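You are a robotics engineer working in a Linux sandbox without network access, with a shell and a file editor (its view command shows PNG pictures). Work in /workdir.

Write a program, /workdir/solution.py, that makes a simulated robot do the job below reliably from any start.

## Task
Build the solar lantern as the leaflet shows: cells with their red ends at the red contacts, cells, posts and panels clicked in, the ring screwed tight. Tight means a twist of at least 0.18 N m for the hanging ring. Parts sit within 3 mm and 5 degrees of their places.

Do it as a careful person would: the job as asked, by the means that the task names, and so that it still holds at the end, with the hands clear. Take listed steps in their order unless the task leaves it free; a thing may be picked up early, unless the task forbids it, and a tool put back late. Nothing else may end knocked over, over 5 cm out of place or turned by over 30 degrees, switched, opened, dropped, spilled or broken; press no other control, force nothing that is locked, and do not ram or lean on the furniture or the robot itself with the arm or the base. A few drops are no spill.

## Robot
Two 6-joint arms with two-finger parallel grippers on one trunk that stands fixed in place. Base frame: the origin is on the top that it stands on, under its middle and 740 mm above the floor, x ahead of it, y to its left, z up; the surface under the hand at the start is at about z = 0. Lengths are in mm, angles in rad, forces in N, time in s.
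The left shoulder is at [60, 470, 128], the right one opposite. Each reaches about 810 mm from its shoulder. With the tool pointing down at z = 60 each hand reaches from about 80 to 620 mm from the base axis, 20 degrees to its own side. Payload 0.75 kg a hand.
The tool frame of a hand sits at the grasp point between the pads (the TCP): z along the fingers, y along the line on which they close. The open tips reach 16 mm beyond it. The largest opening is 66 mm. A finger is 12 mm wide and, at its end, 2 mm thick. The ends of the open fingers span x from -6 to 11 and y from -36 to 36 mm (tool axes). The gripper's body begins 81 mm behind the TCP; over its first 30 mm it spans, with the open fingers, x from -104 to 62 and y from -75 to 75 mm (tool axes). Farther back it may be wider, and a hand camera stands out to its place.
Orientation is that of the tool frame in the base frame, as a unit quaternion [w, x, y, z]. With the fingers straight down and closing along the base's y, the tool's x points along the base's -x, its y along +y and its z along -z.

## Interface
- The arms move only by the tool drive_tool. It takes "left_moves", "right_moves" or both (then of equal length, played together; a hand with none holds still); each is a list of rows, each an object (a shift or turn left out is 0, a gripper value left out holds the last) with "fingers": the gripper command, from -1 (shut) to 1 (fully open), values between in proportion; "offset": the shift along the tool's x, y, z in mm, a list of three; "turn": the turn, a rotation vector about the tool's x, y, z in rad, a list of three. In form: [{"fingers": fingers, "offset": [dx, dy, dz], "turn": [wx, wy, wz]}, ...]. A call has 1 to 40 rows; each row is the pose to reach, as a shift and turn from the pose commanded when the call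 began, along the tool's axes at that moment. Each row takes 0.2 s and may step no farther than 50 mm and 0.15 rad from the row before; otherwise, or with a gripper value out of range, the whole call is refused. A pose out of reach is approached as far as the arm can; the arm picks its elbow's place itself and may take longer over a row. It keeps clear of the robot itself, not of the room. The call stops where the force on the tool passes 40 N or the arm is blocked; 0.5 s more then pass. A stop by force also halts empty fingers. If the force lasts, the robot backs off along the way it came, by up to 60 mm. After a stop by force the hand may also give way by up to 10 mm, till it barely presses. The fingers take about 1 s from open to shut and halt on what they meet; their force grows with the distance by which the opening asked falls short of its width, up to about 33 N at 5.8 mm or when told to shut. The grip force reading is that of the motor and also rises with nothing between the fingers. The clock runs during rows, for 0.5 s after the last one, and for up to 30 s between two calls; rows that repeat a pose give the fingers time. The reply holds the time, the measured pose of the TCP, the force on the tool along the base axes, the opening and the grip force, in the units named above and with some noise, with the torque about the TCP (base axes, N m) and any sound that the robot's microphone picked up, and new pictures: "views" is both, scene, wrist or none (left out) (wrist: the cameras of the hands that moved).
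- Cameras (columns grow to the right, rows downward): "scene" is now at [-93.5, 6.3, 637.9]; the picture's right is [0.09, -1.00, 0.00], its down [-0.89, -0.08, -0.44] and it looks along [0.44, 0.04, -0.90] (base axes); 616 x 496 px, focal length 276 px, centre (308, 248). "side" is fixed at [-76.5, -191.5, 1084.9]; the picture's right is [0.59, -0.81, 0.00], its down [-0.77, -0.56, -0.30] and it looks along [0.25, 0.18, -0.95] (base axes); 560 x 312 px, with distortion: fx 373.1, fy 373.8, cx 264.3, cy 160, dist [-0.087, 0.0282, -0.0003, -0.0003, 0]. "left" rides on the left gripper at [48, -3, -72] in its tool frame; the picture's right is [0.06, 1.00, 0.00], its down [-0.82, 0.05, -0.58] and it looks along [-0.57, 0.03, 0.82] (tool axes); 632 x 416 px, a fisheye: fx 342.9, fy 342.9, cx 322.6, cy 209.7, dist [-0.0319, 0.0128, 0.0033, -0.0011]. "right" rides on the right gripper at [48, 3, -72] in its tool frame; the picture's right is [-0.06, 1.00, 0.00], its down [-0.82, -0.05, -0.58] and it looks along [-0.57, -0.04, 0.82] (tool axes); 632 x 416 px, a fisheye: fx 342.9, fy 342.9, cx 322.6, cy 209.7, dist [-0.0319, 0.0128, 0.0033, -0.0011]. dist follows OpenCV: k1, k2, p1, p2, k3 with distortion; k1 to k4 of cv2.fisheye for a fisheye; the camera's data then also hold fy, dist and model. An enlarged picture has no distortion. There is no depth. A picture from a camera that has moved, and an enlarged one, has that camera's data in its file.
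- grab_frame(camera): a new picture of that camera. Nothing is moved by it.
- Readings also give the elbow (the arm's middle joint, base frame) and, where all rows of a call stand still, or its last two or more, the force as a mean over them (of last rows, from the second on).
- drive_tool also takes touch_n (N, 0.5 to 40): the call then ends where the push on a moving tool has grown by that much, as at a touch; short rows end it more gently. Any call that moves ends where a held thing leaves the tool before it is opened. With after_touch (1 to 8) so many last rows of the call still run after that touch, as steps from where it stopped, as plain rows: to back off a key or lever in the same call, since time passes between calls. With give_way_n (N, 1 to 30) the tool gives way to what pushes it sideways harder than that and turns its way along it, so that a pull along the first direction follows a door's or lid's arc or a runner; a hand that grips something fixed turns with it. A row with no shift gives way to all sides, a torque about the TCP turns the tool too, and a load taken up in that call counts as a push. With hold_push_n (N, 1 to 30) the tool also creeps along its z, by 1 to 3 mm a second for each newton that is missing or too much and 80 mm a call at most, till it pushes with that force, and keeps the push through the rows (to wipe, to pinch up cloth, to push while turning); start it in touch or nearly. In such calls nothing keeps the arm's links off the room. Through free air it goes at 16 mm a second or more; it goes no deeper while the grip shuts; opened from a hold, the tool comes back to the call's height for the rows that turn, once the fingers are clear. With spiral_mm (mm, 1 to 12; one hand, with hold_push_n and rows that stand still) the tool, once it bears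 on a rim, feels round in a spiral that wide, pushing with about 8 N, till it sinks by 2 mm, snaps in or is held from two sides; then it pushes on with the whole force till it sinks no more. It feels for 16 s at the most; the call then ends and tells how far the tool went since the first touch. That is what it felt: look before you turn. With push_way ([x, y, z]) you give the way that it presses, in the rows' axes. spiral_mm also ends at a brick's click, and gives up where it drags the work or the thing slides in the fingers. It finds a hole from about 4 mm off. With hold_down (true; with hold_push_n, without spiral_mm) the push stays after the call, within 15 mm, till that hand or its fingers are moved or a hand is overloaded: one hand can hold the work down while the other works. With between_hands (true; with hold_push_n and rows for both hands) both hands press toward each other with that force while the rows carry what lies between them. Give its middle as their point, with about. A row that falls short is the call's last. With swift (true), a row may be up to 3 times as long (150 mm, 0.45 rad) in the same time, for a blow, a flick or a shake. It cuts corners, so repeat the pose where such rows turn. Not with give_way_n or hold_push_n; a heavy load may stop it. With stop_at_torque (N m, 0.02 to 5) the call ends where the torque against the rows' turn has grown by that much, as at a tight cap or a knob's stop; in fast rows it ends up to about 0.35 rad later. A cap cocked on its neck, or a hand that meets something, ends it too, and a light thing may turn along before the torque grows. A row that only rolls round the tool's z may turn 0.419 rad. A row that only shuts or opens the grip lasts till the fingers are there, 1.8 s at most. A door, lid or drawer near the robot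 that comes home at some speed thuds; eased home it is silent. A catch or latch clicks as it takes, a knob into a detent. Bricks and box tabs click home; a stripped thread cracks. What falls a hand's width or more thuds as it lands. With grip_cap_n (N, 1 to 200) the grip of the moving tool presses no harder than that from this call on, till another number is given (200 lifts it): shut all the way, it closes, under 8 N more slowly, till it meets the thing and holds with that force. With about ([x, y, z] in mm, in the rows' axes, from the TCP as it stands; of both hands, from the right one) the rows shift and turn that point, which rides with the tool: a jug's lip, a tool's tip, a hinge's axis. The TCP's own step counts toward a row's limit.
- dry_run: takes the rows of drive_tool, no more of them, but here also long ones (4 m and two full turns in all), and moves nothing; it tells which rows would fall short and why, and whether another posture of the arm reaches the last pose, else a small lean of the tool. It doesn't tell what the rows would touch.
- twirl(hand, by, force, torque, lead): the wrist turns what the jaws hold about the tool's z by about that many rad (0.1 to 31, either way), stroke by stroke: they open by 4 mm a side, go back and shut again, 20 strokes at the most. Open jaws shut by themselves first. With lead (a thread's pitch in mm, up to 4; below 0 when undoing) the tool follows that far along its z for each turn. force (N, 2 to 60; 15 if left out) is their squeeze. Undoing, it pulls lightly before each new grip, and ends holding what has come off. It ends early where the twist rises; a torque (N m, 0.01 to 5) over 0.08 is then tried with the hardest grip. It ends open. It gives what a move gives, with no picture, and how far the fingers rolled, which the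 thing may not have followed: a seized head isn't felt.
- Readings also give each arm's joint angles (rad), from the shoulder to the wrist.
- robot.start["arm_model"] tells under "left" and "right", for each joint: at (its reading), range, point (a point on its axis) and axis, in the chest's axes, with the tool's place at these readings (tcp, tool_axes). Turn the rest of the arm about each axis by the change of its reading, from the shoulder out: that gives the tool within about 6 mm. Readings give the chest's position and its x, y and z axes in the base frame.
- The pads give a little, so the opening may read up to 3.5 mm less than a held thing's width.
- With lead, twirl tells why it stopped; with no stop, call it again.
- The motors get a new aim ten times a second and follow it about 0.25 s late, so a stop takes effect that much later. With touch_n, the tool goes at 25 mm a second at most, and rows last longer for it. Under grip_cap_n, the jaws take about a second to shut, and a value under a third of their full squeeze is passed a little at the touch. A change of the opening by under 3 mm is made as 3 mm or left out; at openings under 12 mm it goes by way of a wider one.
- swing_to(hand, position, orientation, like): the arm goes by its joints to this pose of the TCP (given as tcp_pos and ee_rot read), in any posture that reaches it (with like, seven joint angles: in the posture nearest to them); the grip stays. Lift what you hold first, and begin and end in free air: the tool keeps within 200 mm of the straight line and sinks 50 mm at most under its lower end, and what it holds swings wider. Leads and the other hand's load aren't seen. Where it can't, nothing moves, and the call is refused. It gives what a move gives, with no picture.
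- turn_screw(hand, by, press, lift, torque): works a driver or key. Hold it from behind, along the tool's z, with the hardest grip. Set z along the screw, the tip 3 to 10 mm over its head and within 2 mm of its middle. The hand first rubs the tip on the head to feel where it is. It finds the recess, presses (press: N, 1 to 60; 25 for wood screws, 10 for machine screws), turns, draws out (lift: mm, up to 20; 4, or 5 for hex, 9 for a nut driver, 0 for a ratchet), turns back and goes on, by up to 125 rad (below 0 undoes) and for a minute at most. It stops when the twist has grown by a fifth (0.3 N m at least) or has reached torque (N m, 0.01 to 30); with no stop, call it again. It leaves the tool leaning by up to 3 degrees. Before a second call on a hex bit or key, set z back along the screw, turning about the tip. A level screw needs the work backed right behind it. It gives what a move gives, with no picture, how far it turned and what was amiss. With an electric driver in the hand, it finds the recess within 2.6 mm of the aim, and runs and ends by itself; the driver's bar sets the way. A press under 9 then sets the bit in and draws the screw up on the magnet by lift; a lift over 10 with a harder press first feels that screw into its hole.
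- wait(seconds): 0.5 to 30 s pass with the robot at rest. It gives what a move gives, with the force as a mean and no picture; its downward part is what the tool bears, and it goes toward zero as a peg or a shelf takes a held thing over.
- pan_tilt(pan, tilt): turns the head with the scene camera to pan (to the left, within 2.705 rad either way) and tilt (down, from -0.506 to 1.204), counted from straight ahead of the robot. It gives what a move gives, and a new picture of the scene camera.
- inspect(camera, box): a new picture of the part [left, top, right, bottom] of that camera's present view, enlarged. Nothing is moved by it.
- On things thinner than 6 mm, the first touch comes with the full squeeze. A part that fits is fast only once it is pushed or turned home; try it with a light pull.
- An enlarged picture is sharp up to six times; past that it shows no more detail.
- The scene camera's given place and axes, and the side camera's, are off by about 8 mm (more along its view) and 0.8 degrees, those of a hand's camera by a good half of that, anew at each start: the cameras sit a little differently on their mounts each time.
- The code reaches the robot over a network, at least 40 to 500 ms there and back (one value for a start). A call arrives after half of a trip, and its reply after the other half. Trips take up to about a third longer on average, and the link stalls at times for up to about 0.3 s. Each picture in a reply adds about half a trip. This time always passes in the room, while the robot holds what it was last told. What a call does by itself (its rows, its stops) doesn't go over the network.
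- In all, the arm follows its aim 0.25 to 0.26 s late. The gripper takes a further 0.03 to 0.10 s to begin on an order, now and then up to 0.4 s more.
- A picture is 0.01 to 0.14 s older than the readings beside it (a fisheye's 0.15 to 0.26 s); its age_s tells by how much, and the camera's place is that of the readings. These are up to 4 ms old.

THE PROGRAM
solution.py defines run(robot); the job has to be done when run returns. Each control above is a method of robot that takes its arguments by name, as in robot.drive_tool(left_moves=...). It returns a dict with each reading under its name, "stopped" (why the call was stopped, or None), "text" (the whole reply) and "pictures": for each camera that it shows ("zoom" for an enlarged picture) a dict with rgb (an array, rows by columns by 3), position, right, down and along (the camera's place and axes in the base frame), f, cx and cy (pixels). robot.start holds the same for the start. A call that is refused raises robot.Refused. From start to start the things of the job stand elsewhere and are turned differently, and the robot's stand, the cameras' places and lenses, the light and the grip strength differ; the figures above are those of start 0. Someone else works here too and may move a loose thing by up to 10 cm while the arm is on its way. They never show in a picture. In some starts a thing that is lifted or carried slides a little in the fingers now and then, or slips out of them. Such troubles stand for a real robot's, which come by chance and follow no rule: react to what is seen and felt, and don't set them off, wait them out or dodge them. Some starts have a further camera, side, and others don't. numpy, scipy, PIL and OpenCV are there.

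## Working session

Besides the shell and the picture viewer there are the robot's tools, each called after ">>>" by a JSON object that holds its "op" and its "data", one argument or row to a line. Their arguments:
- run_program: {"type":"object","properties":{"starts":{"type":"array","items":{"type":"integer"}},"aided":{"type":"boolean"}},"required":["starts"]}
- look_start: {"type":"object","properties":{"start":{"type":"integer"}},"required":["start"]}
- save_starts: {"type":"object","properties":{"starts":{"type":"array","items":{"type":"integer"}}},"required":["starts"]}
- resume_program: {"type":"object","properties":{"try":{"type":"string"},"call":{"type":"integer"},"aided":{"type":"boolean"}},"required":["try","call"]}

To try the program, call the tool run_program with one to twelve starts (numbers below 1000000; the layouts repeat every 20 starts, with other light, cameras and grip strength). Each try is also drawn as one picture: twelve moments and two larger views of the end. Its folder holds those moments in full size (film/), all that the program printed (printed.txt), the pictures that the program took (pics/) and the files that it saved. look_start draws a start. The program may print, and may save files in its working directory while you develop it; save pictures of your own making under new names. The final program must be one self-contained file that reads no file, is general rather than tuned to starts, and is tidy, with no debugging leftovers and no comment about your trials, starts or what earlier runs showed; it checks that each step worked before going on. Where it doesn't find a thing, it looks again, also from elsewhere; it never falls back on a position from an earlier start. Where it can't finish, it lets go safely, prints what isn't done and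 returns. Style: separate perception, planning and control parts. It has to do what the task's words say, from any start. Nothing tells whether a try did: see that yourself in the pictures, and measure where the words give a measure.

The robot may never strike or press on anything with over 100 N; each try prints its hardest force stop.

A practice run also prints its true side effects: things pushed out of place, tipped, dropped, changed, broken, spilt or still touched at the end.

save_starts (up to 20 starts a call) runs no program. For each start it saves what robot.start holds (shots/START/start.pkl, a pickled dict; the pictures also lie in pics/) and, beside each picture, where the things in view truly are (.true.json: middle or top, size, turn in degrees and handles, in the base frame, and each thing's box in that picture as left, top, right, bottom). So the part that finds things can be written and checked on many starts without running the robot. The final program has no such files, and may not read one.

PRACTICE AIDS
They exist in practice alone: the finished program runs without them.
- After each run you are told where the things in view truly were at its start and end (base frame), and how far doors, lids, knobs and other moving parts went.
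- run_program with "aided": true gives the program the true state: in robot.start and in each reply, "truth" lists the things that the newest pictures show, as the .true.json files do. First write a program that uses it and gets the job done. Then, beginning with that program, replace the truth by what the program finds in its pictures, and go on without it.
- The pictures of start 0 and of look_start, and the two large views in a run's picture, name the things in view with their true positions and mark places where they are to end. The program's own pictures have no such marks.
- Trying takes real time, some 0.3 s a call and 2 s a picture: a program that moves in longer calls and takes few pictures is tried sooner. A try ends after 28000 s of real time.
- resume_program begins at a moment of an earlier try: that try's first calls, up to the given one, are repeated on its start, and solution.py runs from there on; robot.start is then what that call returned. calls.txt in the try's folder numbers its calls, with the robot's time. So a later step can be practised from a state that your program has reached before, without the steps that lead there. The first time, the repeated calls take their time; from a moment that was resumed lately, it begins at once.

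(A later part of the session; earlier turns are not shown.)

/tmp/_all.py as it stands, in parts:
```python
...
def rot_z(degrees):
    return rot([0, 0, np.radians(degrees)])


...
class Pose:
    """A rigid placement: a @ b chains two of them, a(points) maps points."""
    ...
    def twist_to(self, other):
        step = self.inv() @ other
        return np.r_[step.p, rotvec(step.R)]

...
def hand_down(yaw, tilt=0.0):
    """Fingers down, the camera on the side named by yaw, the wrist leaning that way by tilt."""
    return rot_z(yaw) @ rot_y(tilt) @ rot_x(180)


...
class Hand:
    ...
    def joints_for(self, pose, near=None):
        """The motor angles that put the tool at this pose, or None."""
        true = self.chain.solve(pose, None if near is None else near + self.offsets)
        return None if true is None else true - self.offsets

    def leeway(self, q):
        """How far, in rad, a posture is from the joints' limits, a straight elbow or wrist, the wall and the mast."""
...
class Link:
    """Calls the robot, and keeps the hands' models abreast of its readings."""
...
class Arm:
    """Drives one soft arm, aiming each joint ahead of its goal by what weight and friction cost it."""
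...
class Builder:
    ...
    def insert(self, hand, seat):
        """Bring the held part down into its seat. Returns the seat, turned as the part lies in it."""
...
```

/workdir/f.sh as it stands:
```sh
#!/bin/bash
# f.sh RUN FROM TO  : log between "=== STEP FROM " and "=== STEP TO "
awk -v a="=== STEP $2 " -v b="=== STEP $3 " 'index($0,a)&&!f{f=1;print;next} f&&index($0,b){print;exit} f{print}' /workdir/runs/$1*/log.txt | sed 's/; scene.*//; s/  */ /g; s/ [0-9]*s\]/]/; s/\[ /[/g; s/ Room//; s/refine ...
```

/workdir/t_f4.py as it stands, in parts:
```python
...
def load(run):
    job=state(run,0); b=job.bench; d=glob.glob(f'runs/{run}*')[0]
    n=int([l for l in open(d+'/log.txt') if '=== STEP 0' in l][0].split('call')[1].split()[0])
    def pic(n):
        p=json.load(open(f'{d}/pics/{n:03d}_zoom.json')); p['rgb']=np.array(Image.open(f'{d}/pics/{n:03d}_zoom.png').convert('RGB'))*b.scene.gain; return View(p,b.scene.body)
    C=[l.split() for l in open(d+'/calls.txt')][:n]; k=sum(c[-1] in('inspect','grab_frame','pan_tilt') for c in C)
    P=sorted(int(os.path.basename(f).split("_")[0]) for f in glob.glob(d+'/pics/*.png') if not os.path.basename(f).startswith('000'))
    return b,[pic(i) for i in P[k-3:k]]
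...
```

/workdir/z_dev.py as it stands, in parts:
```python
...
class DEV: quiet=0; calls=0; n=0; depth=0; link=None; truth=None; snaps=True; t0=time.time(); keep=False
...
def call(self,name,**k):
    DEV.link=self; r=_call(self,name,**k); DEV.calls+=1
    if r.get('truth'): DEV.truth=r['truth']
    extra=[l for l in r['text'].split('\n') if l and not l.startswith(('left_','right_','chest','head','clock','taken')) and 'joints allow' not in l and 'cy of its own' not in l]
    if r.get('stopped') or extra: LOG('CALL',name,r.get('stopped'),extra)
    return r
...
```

```bash
cd /workdir && W=230 ./f.sh 041_start57 7r1 7r5 | cut -c1-230 | head -230
```

```text
[597] === STEP 7r1 call 597
[597] > recover
[597] > withdraw left
[599] < travel (340.0,423.0,240.0 y170.5 l180.0) miss [-0.87 -0.29 -0.49][-0.03 0.15 -0.17] F[-5.6 0.6 -4.8] w0.0
[599] > withdraw right
[599] > find_lantern
[600] track deck [211] 0.91/575 | 0.91/571 | 0.91/570 => -0.6 0.8 -0.2 |0.1 -0.1 -0.0
[600] > survey
[603] confirm roof 0.75
[603] confirm narrow pane 0.96
[603] confirm narrow pane 0.97
[603] confirm solar panel 0.90
[603] confirm wide pane 0.95
[603] confirm seal 0.82
[603] confirm ring 0.78
[603] confirm post 0.08
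[603] confirm solar panel 0.45
[603] confirm post 0.03
[604] found 1 of 3 [212, 213, 214, 215] post(142.4,296.8,10.0 y-90.2 l89.1)
[605] LANDED [([212.0, 272.0, 14.0], 56.0, 90, [8.0, 20.0]), ([166.0, -17.0, 78.0], -93.0, 0, [31.0, 124.0]), ([150.0, 251.0, 14.0], 12.0, 90, [8.0, 20.0]), ([238.0, -21.0, 78.0], -93.0, 0, [31.0, 124.0])] seen ['(142.4,296.8,10.0
[606] confirm post 0.00
[606] confirm post 0.01
[606] confirm post 0.01
[606] confirm post 0.01
[606] confirm post 0.00
[606] confirm post 0.01
[606] confirm post 0.00
[606] confirm post 0.00
[606] confirm post 0.00
[606] === STEP 7 call 606 real 731 setbacks 1
[606] > install post (-46.0,36.0,30.6 y0.0 l0.0)
[606] > fetch post (-46.0,36.0,30.6 y0.0 l0.0)
[606] > examine post
[608] > locate left post
[611] track post [216, 217] 0.75/417 0.72/282 | 0.89/581 0.23/90 | 0.75/414 0.70/274 | 0.84/471 0.73/282 => -0.9 -1.0 2.2 |-0.3 0.0 -0.4
[611] < locate 2.54 
[611] > take post Grasp
[611] > grasp post Grasp
[612] < travel (152.4,247.6,70.7 y102.0 l178.9) miss [-0.69 -1.03 0.23][-0.23 -0.13 -0.04] F[-2.9 3.6 -1.2] w66.0
[613] > locate left post
[616] track post [218, 219] 0.84/450 0.70/156 | 0.84/453 0.66/149 | 0.88/453 0.71/156 | 0.85/455 0.70/151 => 1.6 0.2 -0.7 |0.3 0.3 0.0
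[616] < locate 1.76 
[618] < slide (152.1,248.0,47.6 y102.3 l178.7) miss [-0.2 0.24 -0.29][0.22 -0.09 -0.2 ] F[1. -2.3 4.2] w23.6
[619] < slide (152.0,247.6,27.6 y102.3 l178.7) miss [-0. 0.96 -0.13][-0. -0.15 -0.01] F[-1. -1.6 3.4] w23.6
[621] < slide (151.9,248.1,52.1 y102.3 l178.6) miss [-0.92 0.99 0.33][-0.08 0.07 0.29] F[-0.5 0.7 -5.1] w11.2
[621] > check_grip left
[624] track post [220, 221] 0.78/439 0.63/119 | 0.80/446 0.64/119 | 0.84/468 0.62/116 | 0.93/490 0.60/101 => 0.4 -0.0 -1.6 |0.1 1.6 -0.1
[624] > carry left (61.6,-43.8,6.0 y64.7 l90.0)
[625] < travel (91.4,-81.7,28.4 y128.1 l178.4) miss [-1.97 0.36 -0.25][-0.12 -0.03 0.05] F[0.2 -1.4 2.3] w11.2 load(76.6,-142.8,15.3 y121.5 l90.0)
[625] > set_down left (61.6,-43.8,6.0 y64.7 l90.0)
[626] < slide (91.4,-81.7,21.4 y128.1 l178.4) miss [-1.46 0.61 -1.35][0.34 0.01 0.11] F[-0.8 1. 2.6] w11.2 load(76.3,-142.4,7.5 y17.2 l90.4)
[627] < slide (91.4,-81.7,15.4 y128.1 l178.4) miss [-1.33 0.5 2.65][0.16 0. 0.11] F[-0.8 -4.1 9.1] w11.2 load(76.4,-142.2,5.4 y25.0 l90.2)
[628] < relax F[-0.6 1.6 -1.2] w11.2 load(76.2,-142.3,5.5 y35.9 l90.4)
[628] > let_go left None (60.1,-43.1,6.0 y64.7 l90.0)
[630] < slide (89.1,-80.1,58.3 y128.1 l178.7) miss [-0.1 -0.06 2.11][-0.3 0.15 0.1 ] F[0.3 -0.3 -4.1] w13.9
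[631] > take post Grasp
[631] > grasp post Grasp
[632] < travel (340.0,423.0,240.0 y170.5 l180.0) miss [0.75 -0.67 -0.65][-0.21 0.06 0.04] F[6.7 -1.3 3.7] w37.2
[633] < travel (117.8,-116.7,53.0 y-51.9 l140.0) miss [-0.79 -0.28 0.27][-0.25 0.06 0.07] F[1.8 -1. 3. ] w66.0
[634] > locate right post
[637] track post [222, 223] 0.03/14 0.00/0 | 0.02/16 0.00/0 | 0.03/16 0.00/0 | 0.03/14 0.00/0 => -0.3 0.1 -3.6 |-0.2 -0.0 0.0
[637] ! locate the post is not where it was seen
[637] ! grasp the post is not where it was seen
[637] ! take the post is not where it was seen
[637] ! fetch the post is not where it was seen
[637] ! install the post is not where it was seen
[637] === STEP 7r2 call 637
[637] > recover
[637] > withdraw left
[637] > withdraw right
[638] < travel (340.0,-423.0,240.0 y-170.5 l180.0) miss [0.21 -1.05 -0.58][-0.01 -0.06 -0.45] F[-0.2 -0.1 -3.3] w66.0
[638] > find_lantern
[639] track deck [224] 0.90/566 | 0.91/568 | 0.91/566 => -0.0 0.1 -0.1 |0.0 -0.0 -0.0
[639] > survey
[642] confirm roof 0.75
[642] confirm narrow pane 0.96
[642] confirm narrow pane 0.96
[642] confirm solar panel 0.89
[642] confirm wide pane 0.95
[642] confirm seal 0.82
[642] confirm ring 0.78
[642] confirm solar panel 0.44
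[643] found 1 of 3 [225, 226, 227, 228] post(177.8,-114.9,9.9 y-19.4 l87.8)
[644] confirm post 0.00
[644] confirm post 0.01
[644] confirm post 0.01
[644] confirm post 0.01
[644] confirm post 0.00
[644] confirm post 0.01
[644] confirm post 0.00
[644] confirm post 0.00
[644] confirm post 0.00
[644] === STEP 7 call 644 real 807 setbacks 2
[644] > install post (-46.0,36.0,30.6 y0.0 l0.0)
[644] > fetch post (-46.0,36.0,30.6 y0.0 l0.0)
[644] > examine post
[646] > locate right post
[649] track post [229, 230] 0.75/487 0.84/296 | 0.78/510 0.84/300 | 0.75/482 0.84/298 | 0.75/486 0.84/296 WIDE => -4.1 1.5 -2.4 |-0.4 -1.5 -1.2
[649] < locate 4.99 
[649] > take post Grasp
[649] > grasp post Grasp
[650] < travel (340.0,-423.0,240.0 y-170.5 l180.0) miss [-1.07 -0.35 -0.47][-0.11 -0.04 -0.37] F[6.4 2.1 1.8] w66.0
[652] < travel (149.9,-78.2,65.2 y-50.8 l179.3) miss [-3.31 0.34 -0.68][0.27 0.15 -0.16] F[0.1 1.7 1.9] w37.2
[653] CALL drive_tool None ['heard: pop']
[653] > locate left post
[656] track post [231, 232] 0.78/393 0.83/239 | 0.74/391 0.83/241 | 0.70/387 0.82/240 | 0.78/395 0.83/237 => 0.1 -0.1 -0.3 |-0.1 -0.1 -0.2
[656] < locate 0.33 
[658] < slide (149.7,-78.3,40.3 y-50.9 l179.4) miss [-0.08 0.23 -0.98][0.38 0.07 -0.01] F[-0.3 -2.4 2. ] w24.2
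[659] < slide (149.6,-78.1,20.3 y-50.9 l179.4) miss [-0.09 1.27 -1.48][0.46 0.08 0.01] F[-1.5 7.5 1.3] w24.2
[660] < slide (149.6,-78.1,20.3 y-50.9 l179.4) miss [0.22 0.58 -0.47][0.19 0.03 0.02] F[2.7 -14.9 -3.1] w24.2
[662] < slide (148.9,-78.1,45.6 y-50.8 l179.5) miss [0.09 -0.86 2.19][-0. 0.01 -0.15] F[-0.2 0.1 -4. ] w10.8 load(144.5,-19.1,33.4 y71.0 l89.5)
[662] > check_grip left
[665] track post [233, 234] 0.94/518 0.85/139 => -2.1 0.0 1.5 |0.4 1.3 0.0
[665] > carry left (61.6,-43.8,6.0 y64.7 l90.0)
[667] < travel (90.5,-80.8,31.0 y128.1 l178.5) miss [0.68 0.22 0.9 ][-0.05 0.07 0.17] F[0.8 -2.3 2.5] w10.8 load(76.7,-140.4,16.6 y74.1 l90.2)
[667] > set_down left (61.6,-43.8,6.0 y64.7 l90.0)
[668] < slide (90.5,-80.8,24.0 y128.1 l178.5) miss [0.73 -0.32 0.61][-0.22 0.06 0.15] F[0.2 -2.5 2.9] w10.8 load(77.3,-140.3,9.2 y125.2 l90.0)
[669] < slide (90.5,-80.8,18.0 y128.1 l178.5) miss [0.56 -0.84 2.22][-0.29 0.07 0.13] F[0.5 -5.2 7.2] w10.8 load(77.8,-140.4,4.8 y137.8 l90.0)
[670] < relax F[-0.4 -0.1 -0.6] w10.8 load(77.6,-140.6,4.9 y129.6 l90.0)
[670] > let_go left None (61.9,-44.6,6.0 y64.7 l90.0)
[672] < slide (90.1,-80.6,60.4 y128.3 l178.5) miss [0.19 -0.94 1.91][-0.4 0.1 0.1] F[0.8 -0.3 -4.7] w14.9
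[673] > take post Grasp
[673] > grasp post Grasp
[674] < travel (340.0,423.0,240.0 y170.5 l180.0) miss [0.72 -0.97 -1.09][0.04 -0.16 -0.21] F[5.6 -3.3 3.1] w36.9
[675] < travel (119.6,-118.1,53.0 y-51.9 l140.0) miss [0.24 0.3 -0.23][-0.21 0.15 -0.2 ] F[2.7 0.8 3.5] w66.0
[676] > locate right post
[679] track post [235, 236] 0.67/294 0.90/333 | 0.67/295 0.91/335 | 0.55/256 0.91/339 | 0.65/288 0.89/331 => -1.2 -0.3 -2.6 |-0.1 -0.1 0.1
[679] < locate 2.86 
[681] < slide (107.8,-103.6,35.1 y-51.8 l140.1) miss [0.15 -0.88 -0.34][0.04 0.25 -0.03] F[-2.1 -6.1 2.5] w24.2
[682] < slide (99.9,-93.5,19.8 y-51.8 l140.1) miss [-1.21 -0.15 -0.14][0.16 0.24 0.13] F[-1.7 -5.2 2. ] w24.2
[684] < slide (99.1,-93.4,44.8 y-51.0 l140.0) miss [-0.63 -0.24 -0.52][-0.07 0.13 0.18] F[-1. -0.1 -6.1] w11.2 load(77.1,-144.1,31.4 y107.3 l89.9)
[684] > check_grip right
[687] track post [237, 238] 0.72/337 0.92/259 | 0.73/347 0.92/260 | 0.51/243 0.91/258 | 0.72/336 0.91/257 => -0.6 -0.1 -0.2 |0.3 -0.6 0.4
[687] > carry right (90.0,-80.0,0.0 y120.6 l0.0)
[689] < travel (96.1,-90.2,74.2 y121.2 l129.7) miss [0.77 0.12 0.15][0.1 -0.29 0.15] F[0.9 1.8 2.5] w11.2 load(111.3,-109.7,9.8 y-146.5 l0.3)
[689] > set_down right (90.0,-80.0,0.0 y120.6 l0.0)
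[690] < slide (96.1,-90.2,67.2 y121.2 l129.7) miss [-0.65 -0.74 -1.23][-0.13 -0.25 0.17] F[0.6 -1. 1.6] w11.2 load(112.5,-111.2,1.3 y-146.4 l0.1)
[691] < slide (96.1,-90.2,61.2 y121.2 l129.7) miss [-0.95 0.01 3.34][0.3 0.51 0.15] F[0.5 -2. 9.1] w11.2 load(111.3,-112.4,0.1 y-146.5 l0.7)
[692] < relax F[0.5 0.4 -1.4] w11.2 load(111.2,-112.5,0.2 y-146.5 l0.8)
[692] > let_go right None (88.4,-79.6,0.0 y120.6 l0.0)
[694] < slide (109.6,-117.5,90.1 y121.4 l129.1) miss [-1.96 -1.04 0.25][0.07 -0.05 0.24] F[1.7 6.5 -3.3] w13.9
[695] > take post Grasp
[695] > grasp post Grasp
[697] < travel (93.8,-88.8,134.1 y-59.4 l168.0) miss [0.9 0.54 -0.35][0.14 -0.13 -0.26] F[-0.8 -6.4 -1.7] w37.2
[698] > locate right post
[701] track post [239, 240] 0.03/13 0.00/0 | 0.11/52 0.03/5 | 0.00/0 0.07/9 | 0.03/15 0.00/0 WIDE => -7.9 -9.1 3.7 |-3.4 2.7 -5.4
[701] ! locate the post is not where it was seen
[701] ! grasp the post is not where it was seen
[701] ! take the post is not where it was seen
[701] ! fetch the post is not where it was seen
[701] ! install the post is not where it was seen
[701] === STEP 7r3 call 701
[701] > recover
[701] > withdraw left
[701] > withdraw right
[702] < travel (340.0,-423.0,240.0 y-170.5 l180.0) miss [1.02 0.77 -0.5 ][0. 0.03 0.15] F[0.1 0.4 -4.7] w66.0
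[702] > find_lantern
[703] track deck [241] 0.91/571 | 0.91/571 | 0.91/572 => 0.0 0.0 -0.1 |0.0 0.0 -0.1
[703] > survey
[706] confirm roof 0.75
[706] confirm narrow pane 0.96
[706] confirm narrow pane 0.96
[706] confirm solar panel 0.90
[706] confirm wide pane 0.95
[706] confirm seal 0.82
[706] confirm ring 0.78
[706] confirm solar panel 0.42
[707] found 2 of 3 [242, 243, 244, 245] post(79.4,-70.5,9.7 y-87.3 l90.6); post(165.3,-18.0,40.2 y-1.5 l1.7)
[707] === STEP 7 call 707 real 905 setbacks 3
[707] > install post (-46.0,36.0,30.6 y0.0 l0.0)
[707] > fetch post (-46.0,36.0,30.6 y0.0 l0.0)
[707] > examine post
[709] > locate right post
[712] track post [246, 247] 0.44/144 0.90/119 | 0.89/277 0.69/114 | 0.11/31 0.93/176 | 0.89/331 0.07/9 WIDE => 2.2 0.4 -8.3 |0.2 2.0 1.0
[712] < locate 8.56 
[712] > take post Grasp
[712] > grasp post Grasp
[713] < travel (340.0,-423.0,240.0 y-170.5 l180.0) miss [1.31 -1.05 0.4 ][0.13 -0.18 -0.17] F[4.9 2.4 3.2] w66.0
[714] < travel (170.3,-17.6,166.0 y179.5 l179.8) miss [-0.97 -0.25 3.9 ][-0.13 -0.07 -0.32] F[2.8 -12.1 2.4] w36.9
[715] > locate left post
[718] track post [248, 249] 0.74/255 0.84/81 | 0.77/260 0.87/79 | 0.77/246 0.85/76 | 0.76/260 0.91/84 WIDE => 0.3 0.8 -0.1 |-0.0 0.5 0.1
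[718] < locate 0.87 
[720] < slide (168.9,-18.5,141.0 y179.6 l179.7) miss [1.63 0.92 -0.49][-0.12 0.02 0.1 ] F[1.5 -2.3 3. ] w24.2
[721] < slide (169.0,-18.5,121.0 y179.6 l179.7) miss [1.21 0.14 -1.54][0.23 -0.26 0.13] F[0.7 3.2 1. ] w24.2
[722] < slide (169.0,-18.5,121.0 y179.6 l179.7) miss [0.39 1.04 -0.03][0.37 -0.1 0.01] F[1.8 -11.1 -0.7] w24.2
[724] CALL drive_tool None ['heard: snap']
[724] < slide (168.3,-17.3,145.9 y179.6 l179.5) miss [-0.46 -0.5 -2.29][0.01 0.13 -0.12] F[1. -1. -6.9] w11.2 load(45.3,-38.5,54.4 y-87.5 l0.7)
[725] < slide (167.8,-17.8,223.6 y179.5 l179.5) miss [0.09 -0.1 -1.58][-0.03 -0.11 -0.18] F[-1.6 14.9 -8. ] w11.2 load(45.5,-38.0,132.8 y-87.7 l0.6)
[725] > check_grip left
[728] track post [250, 251] 0.77/378 0.95/154 | 0.77/377 0.95/150 | 0.75/369 0.93/95 | 0.77/377 0.92/94 => -1.2 0.0 0.4 |0.9 -0.4 0.0
[728] < fetch left 
[728] > insert left (-46.0,36.0,30.6 y0.0 l0.0)
[729] < travel (243.8,69.1,150.2 y87.1 l178.9) miss [0.78 1.64 -1.19][-0.12 -0.21 0.28] F[-0.1 -1.8 1.4] w11.2 load(-47.5,37.1,59.4 y-179.7 l0.2)
[729] > enter left (-46.0,36.0,30.6 y180.0 l0.0)
[729] > size_up left (-46.0,36.0,30.6 y180.0 l0.0)
[729] > check_grip left
[732] track post [252, 253] 0.76/376 0.78/50 | 0.76/375 0.76/50 | 0.77/379 0.80/52 | 0.77/378 0.78/51 => 0.1 0.0 -0.1 |-0.0 -0.0 -0.0
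[735] R [254, 255] deck 0.12/75, post 0.77/312 ; base 1.7 -1.0 0.1 |0.0 0.2 -2.3
[735] R [256, 257] deck 0.12/77, post 0.76/310 ; base 1.6 -1.2 0.1 |0.0 0.2 -2.4
[735] ! size_up the lantern is not where it was seen
[735] ! enter the lantern is not where it was seen
[735] ! insert the lantern is not where it was seen
[735] ! install the lantern is not where it was seen
[735] === STEP 7r4 call 735
[735] > recover
[736] CALL drive_tool None ['heard: pop']
[736] < travel (340.0,423.0,240.0 y170.5 l180.0) miss [-0.26 0.12 -0.19][-0.01 -0.07 0.02] F[5.6 -0.1 1. ] w11.2
[736] > withdraw right
[736] > find_lantern
[737] track deck [258] 0.29/180 | 0.35/212 | 0.29/180 WIDE => -1.7 91.5 0.3 |-0.1 0.0 0.8
[737] ! find_lantern the lantern is not in sight
[737] ! recover the lantern is not in sight
[737] === STEP 7r5 call 737
```

```bash
cd /workdir && grep -n -B6 -A1 "robot's body" runs/041_start58/log.txt | sed 's/; scene.*//; s/  */ /g' | cut -c1-330 | head -24; echo; grep -n -B4 -A1 "robot's body" runs/041_start59/log.txt | sed 's/; scene.*//; s/  */ /g' | cut -c1-330 | head -16; grep -l "robot's body" runs/*/log.txt; sed -n 1,223p src/a_geom.py | grep -n "def clearance" -A14
```

```text
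261-[210 383s] > take cell Grasp
262-[210 383s] > grasp cell Grasp
263-[211 394s] < travel Room (31.6,342.1,74.9 y89.9 l170.8) miss [-0.66 0.27 0.05][ 0. 0.26 -0.42] F[ 0.4 -0.5 3.7] w30.8
264-[212 396s] > locate left cell
265-[215 397s] track cell [91, 92] 0.95/294 0.95/132 => 0.3 0.4 -0.4 |0.1 0.6 -0.1
266-[215 397s] < locate 0.58 
267:[217 401s] CALL drive_tool None ["left hand out of reach, approached as far as the arm can: row 4 (row 4: the arm would meet the robot's body; short by 4.0 mm and 0.0 rad)"]
268-[217 401s] ! slide the arm was at the end of its reach
--
304-[225 411s] > grasp cell Grasp
305-[226 422s] < travel Room (28.0,341.2,74.2 y89.9 l167.7) miss [-0.29 0.95 0.84][ 0.12 -0.21 0.18] F[ 0.5 -4.6 0.7] w35.9
306-[227 424s] > locate left cell
307-[230 425s] track cell [97, 98] 0.92/286 0.93/114 | 0.94/293 0.92/112 | 0.92/288 0.93/113 | 0.93/290 0.91/109 => -0.2 -0.1 0.3 |0.1 1.2 0.1
308-[230 425s] < locate 0.37 
309-[232 430s] < slide (32.6,338.5,50.4 y90.2 l168.1) miss [0.57 0.39 0.3 ][0.11 0.13 0.04] F[-1. -0.8 3.8] w29.7
310:[233 431s] CALL drive_tool None ["left hand out of reach, approached as far as the arm can: row 1 (row 1: the arm would meet the robot's body; short by 4.0 mm and 0.0 rad)"]
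311-[233 431s] ! slide the arm was at the end of its reach
--
347-[241 441s] > grasp cell Grasp
348-[242 452s] < travel Room (31.6,340.3,75.5 y90.2 l171.7) miss [0.35 0.89 0.63][ 0.1 0.14 -0.07] F[ 1.6 -1.6 2.9] w35.9
349-[243 453s] > locate left cell
350-[246 455s] track cell [103, 104] 0.93/292 0.95/127 => -0.0 0.1 -0.1 |0.1 -0.5 -0.1
351-[246 455s] < locate 0.13 
352-[248 459s] < slide (34.9,338.8,50.5 y90.1 l171.4) miss [0.01 0.52 1.29][0.13 0.11 0.18] F[-1.4 -1.1 1.6] w29.7

861-[697 1196s] track post [246, 247] 0.85/532 0.81/342 | 0.84/537 0.79/341 | 0.81/522 0.81/339 | 0.85/538 0.16/68 => 1.1 -2.6 -3.2 |0.3 0.4 0.1
862-[697 1196s] < locate 4.25 
863-[697 1196s] > take post Grasp
864-[697 1196s] > grasp post Grasp
865:[698 1205s] CALL drive_tool None ["left hand out of reach, approached as far as the arm can: row 12 (row 12: the arm would meet the robot's body; short by 3.0 mm and 0.0 rad)"]
866-[698 1205s] ! travel the arm was at the end of its reach
--
892-[706 1214s] > install post (-46.0,-36.0,30.6 y0.0 l0.0)
893-[706 1214s] > fetch post (-46.0,-36.0,30.6 y0.0 l0.0)
894-[706 1214s] > take post Grasp
895-[706 1214s] > grasp post Grasp
896:[707 1225s] CALL drive_tool None ["left hand out of reach, approached as far as the arm can: row 12 (row 12: the arm would meet the robot's body; short by 11.0 mm and 0.0 rad)"]
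897-[707 1225s] ! travel the arm was at the end of its reach
--
922-[713 1230s] > install post (-46.0,-36.0,30.6 y0.0 l0.0)
923-[713 1230s] > fetch post (-46.0,-36.0,30.6 y0.0 l0.0)
runs/026_start0/log.txt
runs/031_start35/log.txt
runs/040_start54/log.txt
runs/041_start58/log.txt
runs/041_start59/log.txt
193:    def clearance(self, points):
194-        """A lower bound of each point's distance from the shape; negative inside."""
195-        beyond = self.normals @ points.T - self.offsets[:, None]
196-        return np.maximum.reduceat(beyond, self.first_face).min(0)
197-
198-
199-class Body:
200-    """A frame in a tree of frames, with or without a shape."""
201-
202-    def __init__(self, shape=None, local=None, parent=None):
203-        self.shape, self.parent = shape, parent
204-        self.local = local or Pose()
205-
206-    @property
207-    def pose(self):
```

```bash
cd /workdir && cat off.py z_dev.py x_job.py; cat t_ly.py; python3 - <<'E'
import pickle,numpy as np
s=pickle.load(open('shots/0/start.pkl','rb'))
print(s['arm_model']['left'])
E
```

```text
"""offline: exec this, then job=state('019',15)"""
import sys,os,glob; sys.path.insert(0,'/workdir')
exec(open('/workdir/dev.py').read())
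_keep=(Fit.refine,Fit.acquire,find_parts)
exec(open('/workdir/z_dev.py').read()); Fit.refine,Fit.acquire,find_parts=_keep
def state(run,n):
    d=glob.glob(f'/workdir/runs/{run}*')[0]
    class U(pickle.Unpickler):
        def find_class(s,m,name): return globals()[name] if name in globals() and 'numpy' not in m else super().find_class(m,name)
    u=U(open(f'{d}/state{n}.pkl','rb')); u.persistent_load=lambda i: None if i[0]=='r' else globals()[i[1]] if i[0]=='g' else globals()[i[1]].shape
    return u.load()[0]
def snap(path):
    class U(pickle.Unpickler):
        def find_class(s,m,name): return globals()[name] if name in globals() and 'numpy' not in m else super().find_class(m,name)
    u=U(open(path,'rb')); u.persistent_load=lambda i: None if i[0]=='r' else globals()[i[1]] if i[0]=='g' else globals()[i[1]].shape
    return u.load()
Bench.track=_track; Fit.merit=_merit; Bench.fit_lantern=_fl
import pickle,io,os,time,base64,zlib,traceback,types
from PIL import Image
np.set_printoptions(precision=2,suppress=True,linewidth=220)
class DEV: quiet=0; calls=0; n=0; depth=0; link=None; truth=None; snaps=True; t0=time.time(); keep=False
def LOG(*a):
    t=DEV.link.reply.get('clock',0) if DEV.link else 0
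    with open('log.txt','a') as f: print(f'[{DEV.calls} {t:.0f}s]'+' '*DEV.depth,*a,file=f)
def tw(t): return ' '.join(f'{x:.1f}' for x in t[:3])+' |'+' '.join(f'{x:.1f}' for x in np.degrees(t[3:6]))
def ps(p): return f'({p.p[0]:.1f},{p.p[1]:.1f},{p.p[2]:.1f} y{p.yaw:.1f} l{p.lean:.1f})'
def nm(b):
    if hasattr(b,'kind'): return b.kind.name
    for h in (DEV.link.hands if DEV.link else []):
        if b is h.tool: return h.side+'.tool'
        if b is h.camera: return h.side+'.cam'
        if b is h.pinch: return 'pinch'
        if b in h.fingers: return 'finger'
    return 'scene' if b.shape is None else 'body'
def SNAP(view,bodies,others,label=''):
    DEV.n+=1
    if not DEV.snaps: return DEV.n
    os.makedirs('o',exist_ok=True)
    im=np.clip(view.rgb,0,255).astype(np.uint8).copy()
    for b in bodies:
        o=Outline(view,b,others,5)
        if not len(o): continue
        o.search(3); w=o.match(1.4)[1]
        for p,x in zip(o.pixels,w): cv2.circle(im,(int(p[0]*16),int(p[1]*16)),14,(0,0,255) if x>.5 else (255,0,255),-1,cv2.LINE_AA,4)
    cv2.putText(im,f'{DEV.n} c{DEV.calls} {label}',(4,18),0,.6,(255,128,0),2)
    Image.fromarray(im).save(f'o/{DEV.n:04d}.jpg',quality=88); return DEV.n
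def report(fit,sights,what):
    ns=[SNAP(v,bs,fit.others,what) for v,bs in sights[-2:]]
    bodies=list(dict.fromkeys(b for _,bs in sights for b in bs))
    sup=', '.join(f'{nm(b)} {fit.support([b])[0]:.2f}/{fit.support([b])[1]:.0f}' for b in bodies)
    LOG(what,ns,sup,';','; '.join(f'{nm(n)} {tw(d)}' for n,d in zip(fit.nodes,fit.drift().reshape(-1,6))))
def hush(fn,after=None):
    def w(*a,**k):
        DEV.quiet+=1
        try: r=fn(*a,**k)
        finally: DEV.quiet-=1
        if after and not DEV.quiet: after(r,*a,**k)
        return r
    return w
Fit.refine=hush(Fit.refine,lambda r,s,sights,*a,**k:report(s,sights,'refine'))
Fit.acquire=hush(Fit.acquire,lambda r,s,v,bs,*a,**k:report(s,[(v,bs)],'acquire'))
find_parts=hush(find_parts,lambda r,vs,kinds,others,*a,**k:LOG('found',len(r),'of',len(kinds),[SNAP(v,r,others+r,'find') for v in vs],'; '.join(nm(p)+ps(p.pose) for p in r)))
_call=Link.call
def call(self,name,**k):
    DEV.link=self; r=_call(self,name,**k); DEV.calls+=1
    if r.get('truth'): DEV.truth=r['truth']
    extra=[l for l in r['text'].split('\n') if l and not l.startswith(('left_','right_','chest','head','clock','taken')) and 'joints allow' not in l and 'cy of its own' not in l]
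    if r.get('stopped') or extra: LOG('CALL',name,r.get('stopped'),extra)
    return r
Link.call=call
def fmt(x):
    if isinstance(x,Pose): return ps(x)
    if isinstance(x,Body): return nm(x)
    if isinstance(x,Hand): return x.side
    if isinstance(x,Kind): return x.name
    if isinstance(x,(float,np.floating)): return f'{x:.2f}'
    if isinstance(x,(list,tuple)): return '['+','.join(fmt(y) for y in x[:6])+']'
    if isinstance(x,(np.ndarray,int,str,bool,np.bool_)) or x is None: return str(x)
    return type(x).__name__
def trace(cls,name,after=None):
    fn=getattr(cls,name)
    def w(self,*a,**k):
        head=' '.join([name,*[fmt(x) for x in a if not isinstance(x,np.ndarray)]])
        if cls is not Arm: LOG('>',head)
        DEV.depth+=1
        try: r=fn(self,*a,**k)
        except Setback as e: LOG('!',name,e); raise
        finally: DEV.depth-=1
        x=after(self,r,*a,**k) if after else None
        if r is not None or x: LOG('<',head if cls is Arm else name,'' if r is None else fmt(r),x or '')
        return r
    setattr(cls,name,w)
def _persist(o):
    if isinstance(o,type) and globals().get(o.__name__) is o and o.__module__==Pose.__module__: return ('g',o.__name__)
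    if isinstance(o,Kind): return ('g',next(n for n,v in globals().items() if v is o))
    if isinstance(o,Shape):
        for n,v in globals().items():
            if isinstance(v,Kind) and v.shape is o: return ('s',n)
    if DEV.link and o is DEV.link.robot: return ('r',)
def SAVE(name,obj):
    with open(name,'wb') as f:
        p=pickle.Pickler(f); p.persistent_id=_persist; p.dump(obj)
def LOAD(data,robot=None):
    u=pickle.Unpickler(io.BytesIO(data)); u.persistent_load=lambda i: robot if i[0]=='r' else globals()[i[1]] if i[0]=='g' else globals()[i[1]].shape
    return u.load()
def _slim(self):
    rgb=np.clip(self.rgb if getattr(self,'keep',0) else self.rgb[:8,:8],0,255).astype(np.uint8); f=io.BytesIO(); Image.fromarray(rgb).save(f,'JPEG',quality=97,subsampling=0)
    return dict(vars(self),gradients={},halved=None,smooth=None,rgb=f.getvalue())
def _fat(self,d):
    vars(self).update(d); self.rgb=np.array(Image.open(io.BytesIO(self.rgb)) if isinstance(self.rgb,bytes) else self.rgb).astype(np.float32); self.smooth=cv2.GaussianBlur(self.rgb,(0,0),0.7)
View.__getstate__=_slim; View.__setstate__=_fat
Link.__getstate__=lambda s: dict(vars(s),reply={k:v for k,v in s.reply.items() if k!='pictures'})
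def TRUTH(parts):
    T=DEV.truth or []; T=T['things'] if isinstance(T,dict) else T; out=[]
    for p in parts:
        c=[x for x in T if p.kind.name.split()[-1].lower() in x['name'].lower()]
        if c:
            x=min(c,key=lambda x:np.linalg.norm(p.centre-x['centre'])); out.append(f"{nm(p)} {p.centre-x['centre']} y{wrap(p.pose.yaw-x['yaw'],p.kind.period or 1):.1f}")
    LOG('truth:','; '.join(out))
def _st(s):
    h=s.hand; r=s.link.reply; x=f"F{np.array(r[h.side+'_force'])} w{h.width:.1f}"
    return x+(f' load{ps(DEV.bench.base.pose.inv()@h.load.pose)}' if h.load and DEV.bench.base and DEV.bench.base is not h.load and abs(h.load.pose.p[1])<140 else '')
def _miss(s,goal): return 'miss '+str(s.hand.tool.pose.p-goal.p)+str(np.degrees(rotvec(s.hand.tool.pose.R@goal.R.T)))+' '+_st(s)
trace(Arm,'travel',lambda s,r,room,goal:_miss(s,goal))
trace(Arm,'slide',lambda s,r,goal,*a,**k:_miss(s,goal))
trace(Arm,'dip',lambda s,r,goal,point,h:f'miss {s.hand.tool.pose(point)-goal(point)} droop{s.droop[3:5]*1e3} '+_st(s))
for n in('press','relax','roll'): trace(Arm,n,lambda s,r,*a,**k:_st(s))
for n in list(vars(Builder)):
    if not n.startswith('_') and n not in ('build','rise','tight','clicks_due','draw_out','stand_lantern','over','height'): trace(Builder,n)
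for n in ('examine','locate','check_grip','check_pane','find_lantern','survey','search'): trace(Bench,n)
_solve=Calibration.solve
def solve(s):
    r=_solve(s); DEV.cal=r; return r
Calibration.solve=solve
confirm=hush(confirm,lambda r,v,p,*a,**k:LOG('confirm',nm(p),f'{r:.2f}'))
_track=Bench.track; _merit=Fit.merit
def merit(s,view):
    DEV.sups.append((s,s.support(view=view),s.drift()[:6])); return _merit(s,view)
DEV.sups=[]; Fit.merit=merit
def KEEP(name,bench,views,*a):
    os.makedirs('k',exist_ok=True)
    for v in views: v.keep=True
    SAVE(f'k/{DEV.calls:04d}_{name}.pkl',(bench,*a))
    for v in views: v.keep=False
def track(s,views,bodies,frame,*a,**k):
    KEEP('track_'+nm(bodies[0]).split()[-1],s,views,views,bodies,frame,*a)
    before=frame.local; DEV.sups=[]; DEV.quiet+=1
    try: r=_track(s,views,bodies,frame,*a,**k)
    finally: DEV.quiet-=1
    hs={}
    for f,c,d in DEV.sups: hs.setdefault(f,[]).append(f'{c[0]:.2f}/{c[1]:.0f}')
    LOG('track',nm(bodies[0]),[SNAP(v,bodies,s.everything(),'track') for v in views],' | '.join(' '.join(h) for h in hs.values()),'WIDE' if r!=DEV.sups[0][1][0] else '','=>',tw(before.twist_to(frame.local)))
    return r
Bench.track=track
_fl=Bench.fit_lantern
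def fit_lantern(s,sights,play,free):
    if free: KEEP('sight',s,[v for v,_ in sights],sights,play,free)
    return _fl(s,sights,play,free)
Bench.fit_lantern=fit_lantern
def TT(*names):
    T=DEV.truth or []; T=T['things'] if isinstance(T,dict) else T; B=[x for x in T if 'base' in x['name']]
    if not B: return
    B=flat(*B[0]['centre'][:2],0,B[0]['yaw']); f=lambda x:B.inv()(x['centre'])[:2]
    LOG('TRUE base',ps(B),'; '.join(f"{x['name']} {f(x).round(0)} z{x['foot_top_z'][0]} y{wrap(x['yaw']-B.yaw):.0f} t{x['tilt']}" for x in T if names[0] in x['name'] and np.abs(f(x)).max()<60))
STATE=None; STOP=18
class Stop(Exception): pass
_install,_recover,_prepare=Builder.install,Builder.recover,Bench.prepare
def install(job,kind,seat):
    if not job.setbacks: SAVE(f'state{job.done}.pkl',(job,DEV.calls))
    if job.done>=STOP: raise Stop
    LOG('=== STEP',job.done,'call',DEV.calls,'real',round(time.time()-DEV.t0),'setbacks',job.setbacks)
    _install(job,kind,seat); LOG('clicks',job.bench.link.clicks); TT(kind.name.split()[-1].lower())
def recover(job):
    SAVE(f'state{job.done}r{job.setbacks}.pkl',(job,DEV.calls)); LOG(f'=== STEP {job.done}r{job.setbacks} call',DEV.calls); _recover(job)
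def prepare(b,n):
    try: _prepare(b,n)
    finally: LOG('cal',getattr(DEV,'cal',None))
    TRUTH(b.parts)
Builder.install,Builder.recover,Bench.prepare=install,recover,prepare
def run(robot):
    if STATE: job,DEV.calls=LOAD(zlib.decompress(base64.b85decode(STATE)),robot); DEV.bench=job.bench; DEV.link=job.bench.link
    else: DEV.bench=Bench(robot); job=Builder(DEV.bench)
    try:
        job.build(); job.finish(); job.bench.scene.view(corners_of(job.bench.lantern())); TT('')
    except Stop: pass
    except Exception: LOG(traceback.format_exc()); print(traceback.format_exc()[-400:])
    print('done',job.done,'unheard',job.unheard); LOG('end call',DEV.calls,'real',round(time.time()-DEV.t0))
exec(open('/workdir/t_plan.py').read().split("if __name__")[0])
rng=np.random.default_rng(int(sys.argv[1]))
for st in (3,10) if sys.argv[1]=='0' else (14,8):
    hands,parts=world(st); base=parts[0]; fix=[Body(foot_shape(),Pose(h.foot)) for h in hands]+[Body(mast_shape()),Body(leaflet_shape(),flat(345,0))]
    trays=[tray_under([p for p in parts[1:] if p.pose.p[1]*s>0]) for s in SIDES]
    base.local=plan_stand(base,fix+parts[1:])
    for kind,seat in STEPS:
        part=min([p for p in parts if p.kind is kind and p.parent is None],key=lambda p:abs(p.pose.p[1]))
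        others=[p for p in parts+fix if p is not part]; room=Room(others); home=part.pose
        if kind.falls and (kind is not POST or seat.p[0]*seat.p[1]>0):
            out=[]
            while len(out)<6:
                xy=home.p[:2]+(base.pose.p[:2]-home.p[:2])*rng.uniform(0,.6)+rng.normal(0,30,2)
                part.local=flat(*xy,4,rng.uniform(0,360))@kind.falls[0]
                if room.clearance([(part.shape,part.pose)])<1: continue
                t=time.time(); place=base.pose@seat; spots=bare_spots(part,others+trays)
                g=plan_fitting(hands,room,part,place)
                d=None if g else plan_detour(hands,room,part,place,spots); t1=time.time()-t
                u=None if g or d else plan_turn(hands,room,part,place,spots)
                out.append((g.hand.side[0] if g else 'D' if d else 'T'+u.hand.side[0]+str(u.put.p[:2].round())+str(u.put.R[:2,2].round(1)) if u else f'NONE{part.centre[:2].round()}')+f':{t1:.0f}+{time.time()-t-t1:.0f}s')
            print(st,kind.name,len(spots),' '.join(out),flush=True)
        part.parent=base; part.local=seat
{'at': [0.73723, 0.23963, 0.0, 1.30568, 0.00035, 1.61984, 0.73321], 'range': [[-3.05433, 3.05433], [-1.81514, 1.22173], [0.0, 0.0], [0.03491, 3.10669], [-3.05433, 3.05433], [-1.8326, 2.19911], [-3.05433, 3.05433]], 'point': [[60.0, 470.0, -48.0], [60.0, 470.0, 0.0], [60.0, 470.0, 0.0], [155.5, 383.3, 277.3], [303.5, 248.8, 282.5], [377.5, 181.6, 285.0], [375.7, 183.3, 180.3]], 'axis': [[0.0, 0.0, -1.0], [0.6723, 0.7403, 0.0], [0.0, 0.0, 0.0], [0.6723, 0.7403, 0.0], [-0.7401, 0.6721, -0.0256], [0.6723, 0.7403, -0.0004], [0.0176, -0.0155, 0.9997]], 'slides': [False, False, False, False, False, False, False], 'tcp': [374.1, 184.7, 85.3], 'tool_axes': [[-0.9999, 0.0032, 0.0169], [0.0035, 0.9999, 0.0155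], [-0.0168, 0.0155, -0.9997]]}
```

```bash
cd /workdir && cat build.py && cat > x_body.py <<'E'
def run(robot):
    link=Link(robot); hand=link.hands[0]; arm=Arm(link,hand); DEV.link=link
    rng=np.random.default_rng(0); out=[]
    for k in range(14):
        az=rng.uniform(-110,-20); yaw=az+[180,180,0,90,-90,135,-135][k%7]+rng.uniform(-20,20); tilt=rng.uniform(-15,15); z=rng.uniform(25,130)
        R=hand_down(yaw,tilt); d=rot_z(az)@[1,0,0]
        start=Pose(hand.foot+d*260+[0,0,200],R)
        q=hand.joints_for(start)
        if hand.leeway(q)<0: continue
        *xyz,w=Rotation.from_matrix(start.R).as_quat().tolist()
        try: link.call('swing_to',hand='left',position=start.p.tolist(),orientation=[w,*xyz],like=np.insert(q,2,0.).tolist())
        except Setback as e: print(e); continue
        for z in (25,60,110):
          for tilt2 in (-20,0,20):
            R2=hand_down(yaw,tilt2); rows=[]; poses=[Pose(hand.foot+d*r+[0,0,z],R2) for r in range(260,60,-6)]
            for p in poses:
                t=start.twist_to(p); rows.append({'offset':t[:3].tolist(),'turn':t[3:].tolist()})
            r=robot.dry_run(left_moves=rows); out.append(([(p.p,p.R) for p in poses],r['text']))
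    pickle.dump(out,open('body.pkl','wb')); print(out[0][1][:1500])
E
python3 build.py z_dev.py x_body.py
```

```text
import glob,sys,base64,zlib,re,pickletools
src=''.join(open(f).read() for f in sorted(glob.glob('/workdir/src/[a-y]_*.py')))
for extra in sys.argv[1:]:
    if '=' in extra: src+='\n'+extra+'\n'
    elif ':' in extra:
        run,step=extra.split(':'); d=glob.glob(f'/workdir/runs/{run}*')[0]
        src+='\nSTATE='+repr(base64.b85encode(zlib.compress(open(f'{d}/state{step}.pkl','rb').read())))+'\n'
        print(d,[l for l in open(d+'/log.txt') if f'=== STEP {step} ' in l or 'end call' in l])
    else: src+='\n\n'+open('/workdir/'+extra).read()
open('/workdir/solution.py','w').write(src)
compile(src,'solution.py','exec'); print(len(src.splitlines()),'lines')
2655 lines
```

>>> {"op": "run_program", "data": {
  "starts": [0],
  "aided": true
}}

```text
start 0: the program ran to its end; ended at 71 s after 140 calls; force stops 0; side effects: none; picture: runs/042_start0/film.png
truly, at the start (base frame, mm): lantern base middle [192.0, -27.0, 80.0], turned -71.0 degrees; lantern deck middle [105.0, -210.0, 22.0], turned -90.0 degrees; led column middle [255.0, -330.0, 36.0], turned -90.0 degrees; mirror cone middle [195.0, -330.0, 15.0], turned -90.0 degrees; wide frosted pane middle [213.0, 332.0, 50.0], turned -89.0 degrees; narrow frosted pane middle [214.0, 222.0, 50.0], turned -89.0 degrees; wide frosted pane middle [273.0, 333.0, 50.0], turned -89.0 degrees; narrow frosted pane middle [274.0, 223.0, 50.0], turned -89.0 degrees; lantern roof middle [230.0, -210.0, 20.0], turned -90.0 degrees; red seal middle [130.0, -330.0, 12.0], turned -90.0 degrees; lantern cell middle [52.0, 330.0, 20.0], turned -89.0 degrees; lantern cell middle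 [53.0, 220.0, 20.0], turned -89.0 degrees; corner post middle [131.0, 351.0, 55.0], turned -89.0 degrees; corner post middle [132.0, 301.0, 55.0], turned -89.0 degrees; corner post middle [133.0, 251.0, 55.0], turned -89.0 degrees; corner post middle [133.0, 201.0, 55.0], turned -89.0 degrees
truly, at the end (base frame, mm): lantern base middle [192.0, -27.0, 80.0], turned -71.0 degrees; lantern deck middle [105.0, -210.0, 22.0], turned -90.0 degrees; led column middle [255.0, -330.0, 36.0], turned -90.0 degrees; mirror cone middle [195.0, -330.0, 15.0], turned -90.0 degrees; wide frosted pane middle [213.0, 332.0, 50.0], turned -89.0 degrees; narrow frosted pane middle [214.0, 222.0, 50.0], turned -89.0 degrees; wide frosted pane middle [273.0, 333.0, 50.0], turned -89.0 degrees; narrow frosted pane middle [274.0, 223.0, 50.0], turned -89.0 degrees; lantern roof middle [230.0, -210.0, 20.0], turned -90.0 degrees; red seal middle [130.0, -330.0, 12.0], turned -90.0 degrees; lantern cell middle [52.0, 330.0, 20.0], turned -89.0 degrees; lantern cell middle [53.0, 220.0, 20.0], turned -89.0 degrees; corner post middle [131.0, 351.0, 55.0], turned -89.0 degrees; corner post middle [132.0, 301.0, 55.0], turned -89.0 degrees; corner post middle [133.0, 251.0, 55.0], turned -89.0 degrees; corner post middle [133.0, 201.0, 55.0], turned -89.0 degrees
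left hand would fall short: row 26, 27, 28, 29, 30, 31, 32, 33, 34 (row 26: the arm would meet the robot's body; short by 7.0 mm and 0.0 rad; no clear posture reaches the last pose from here)
```

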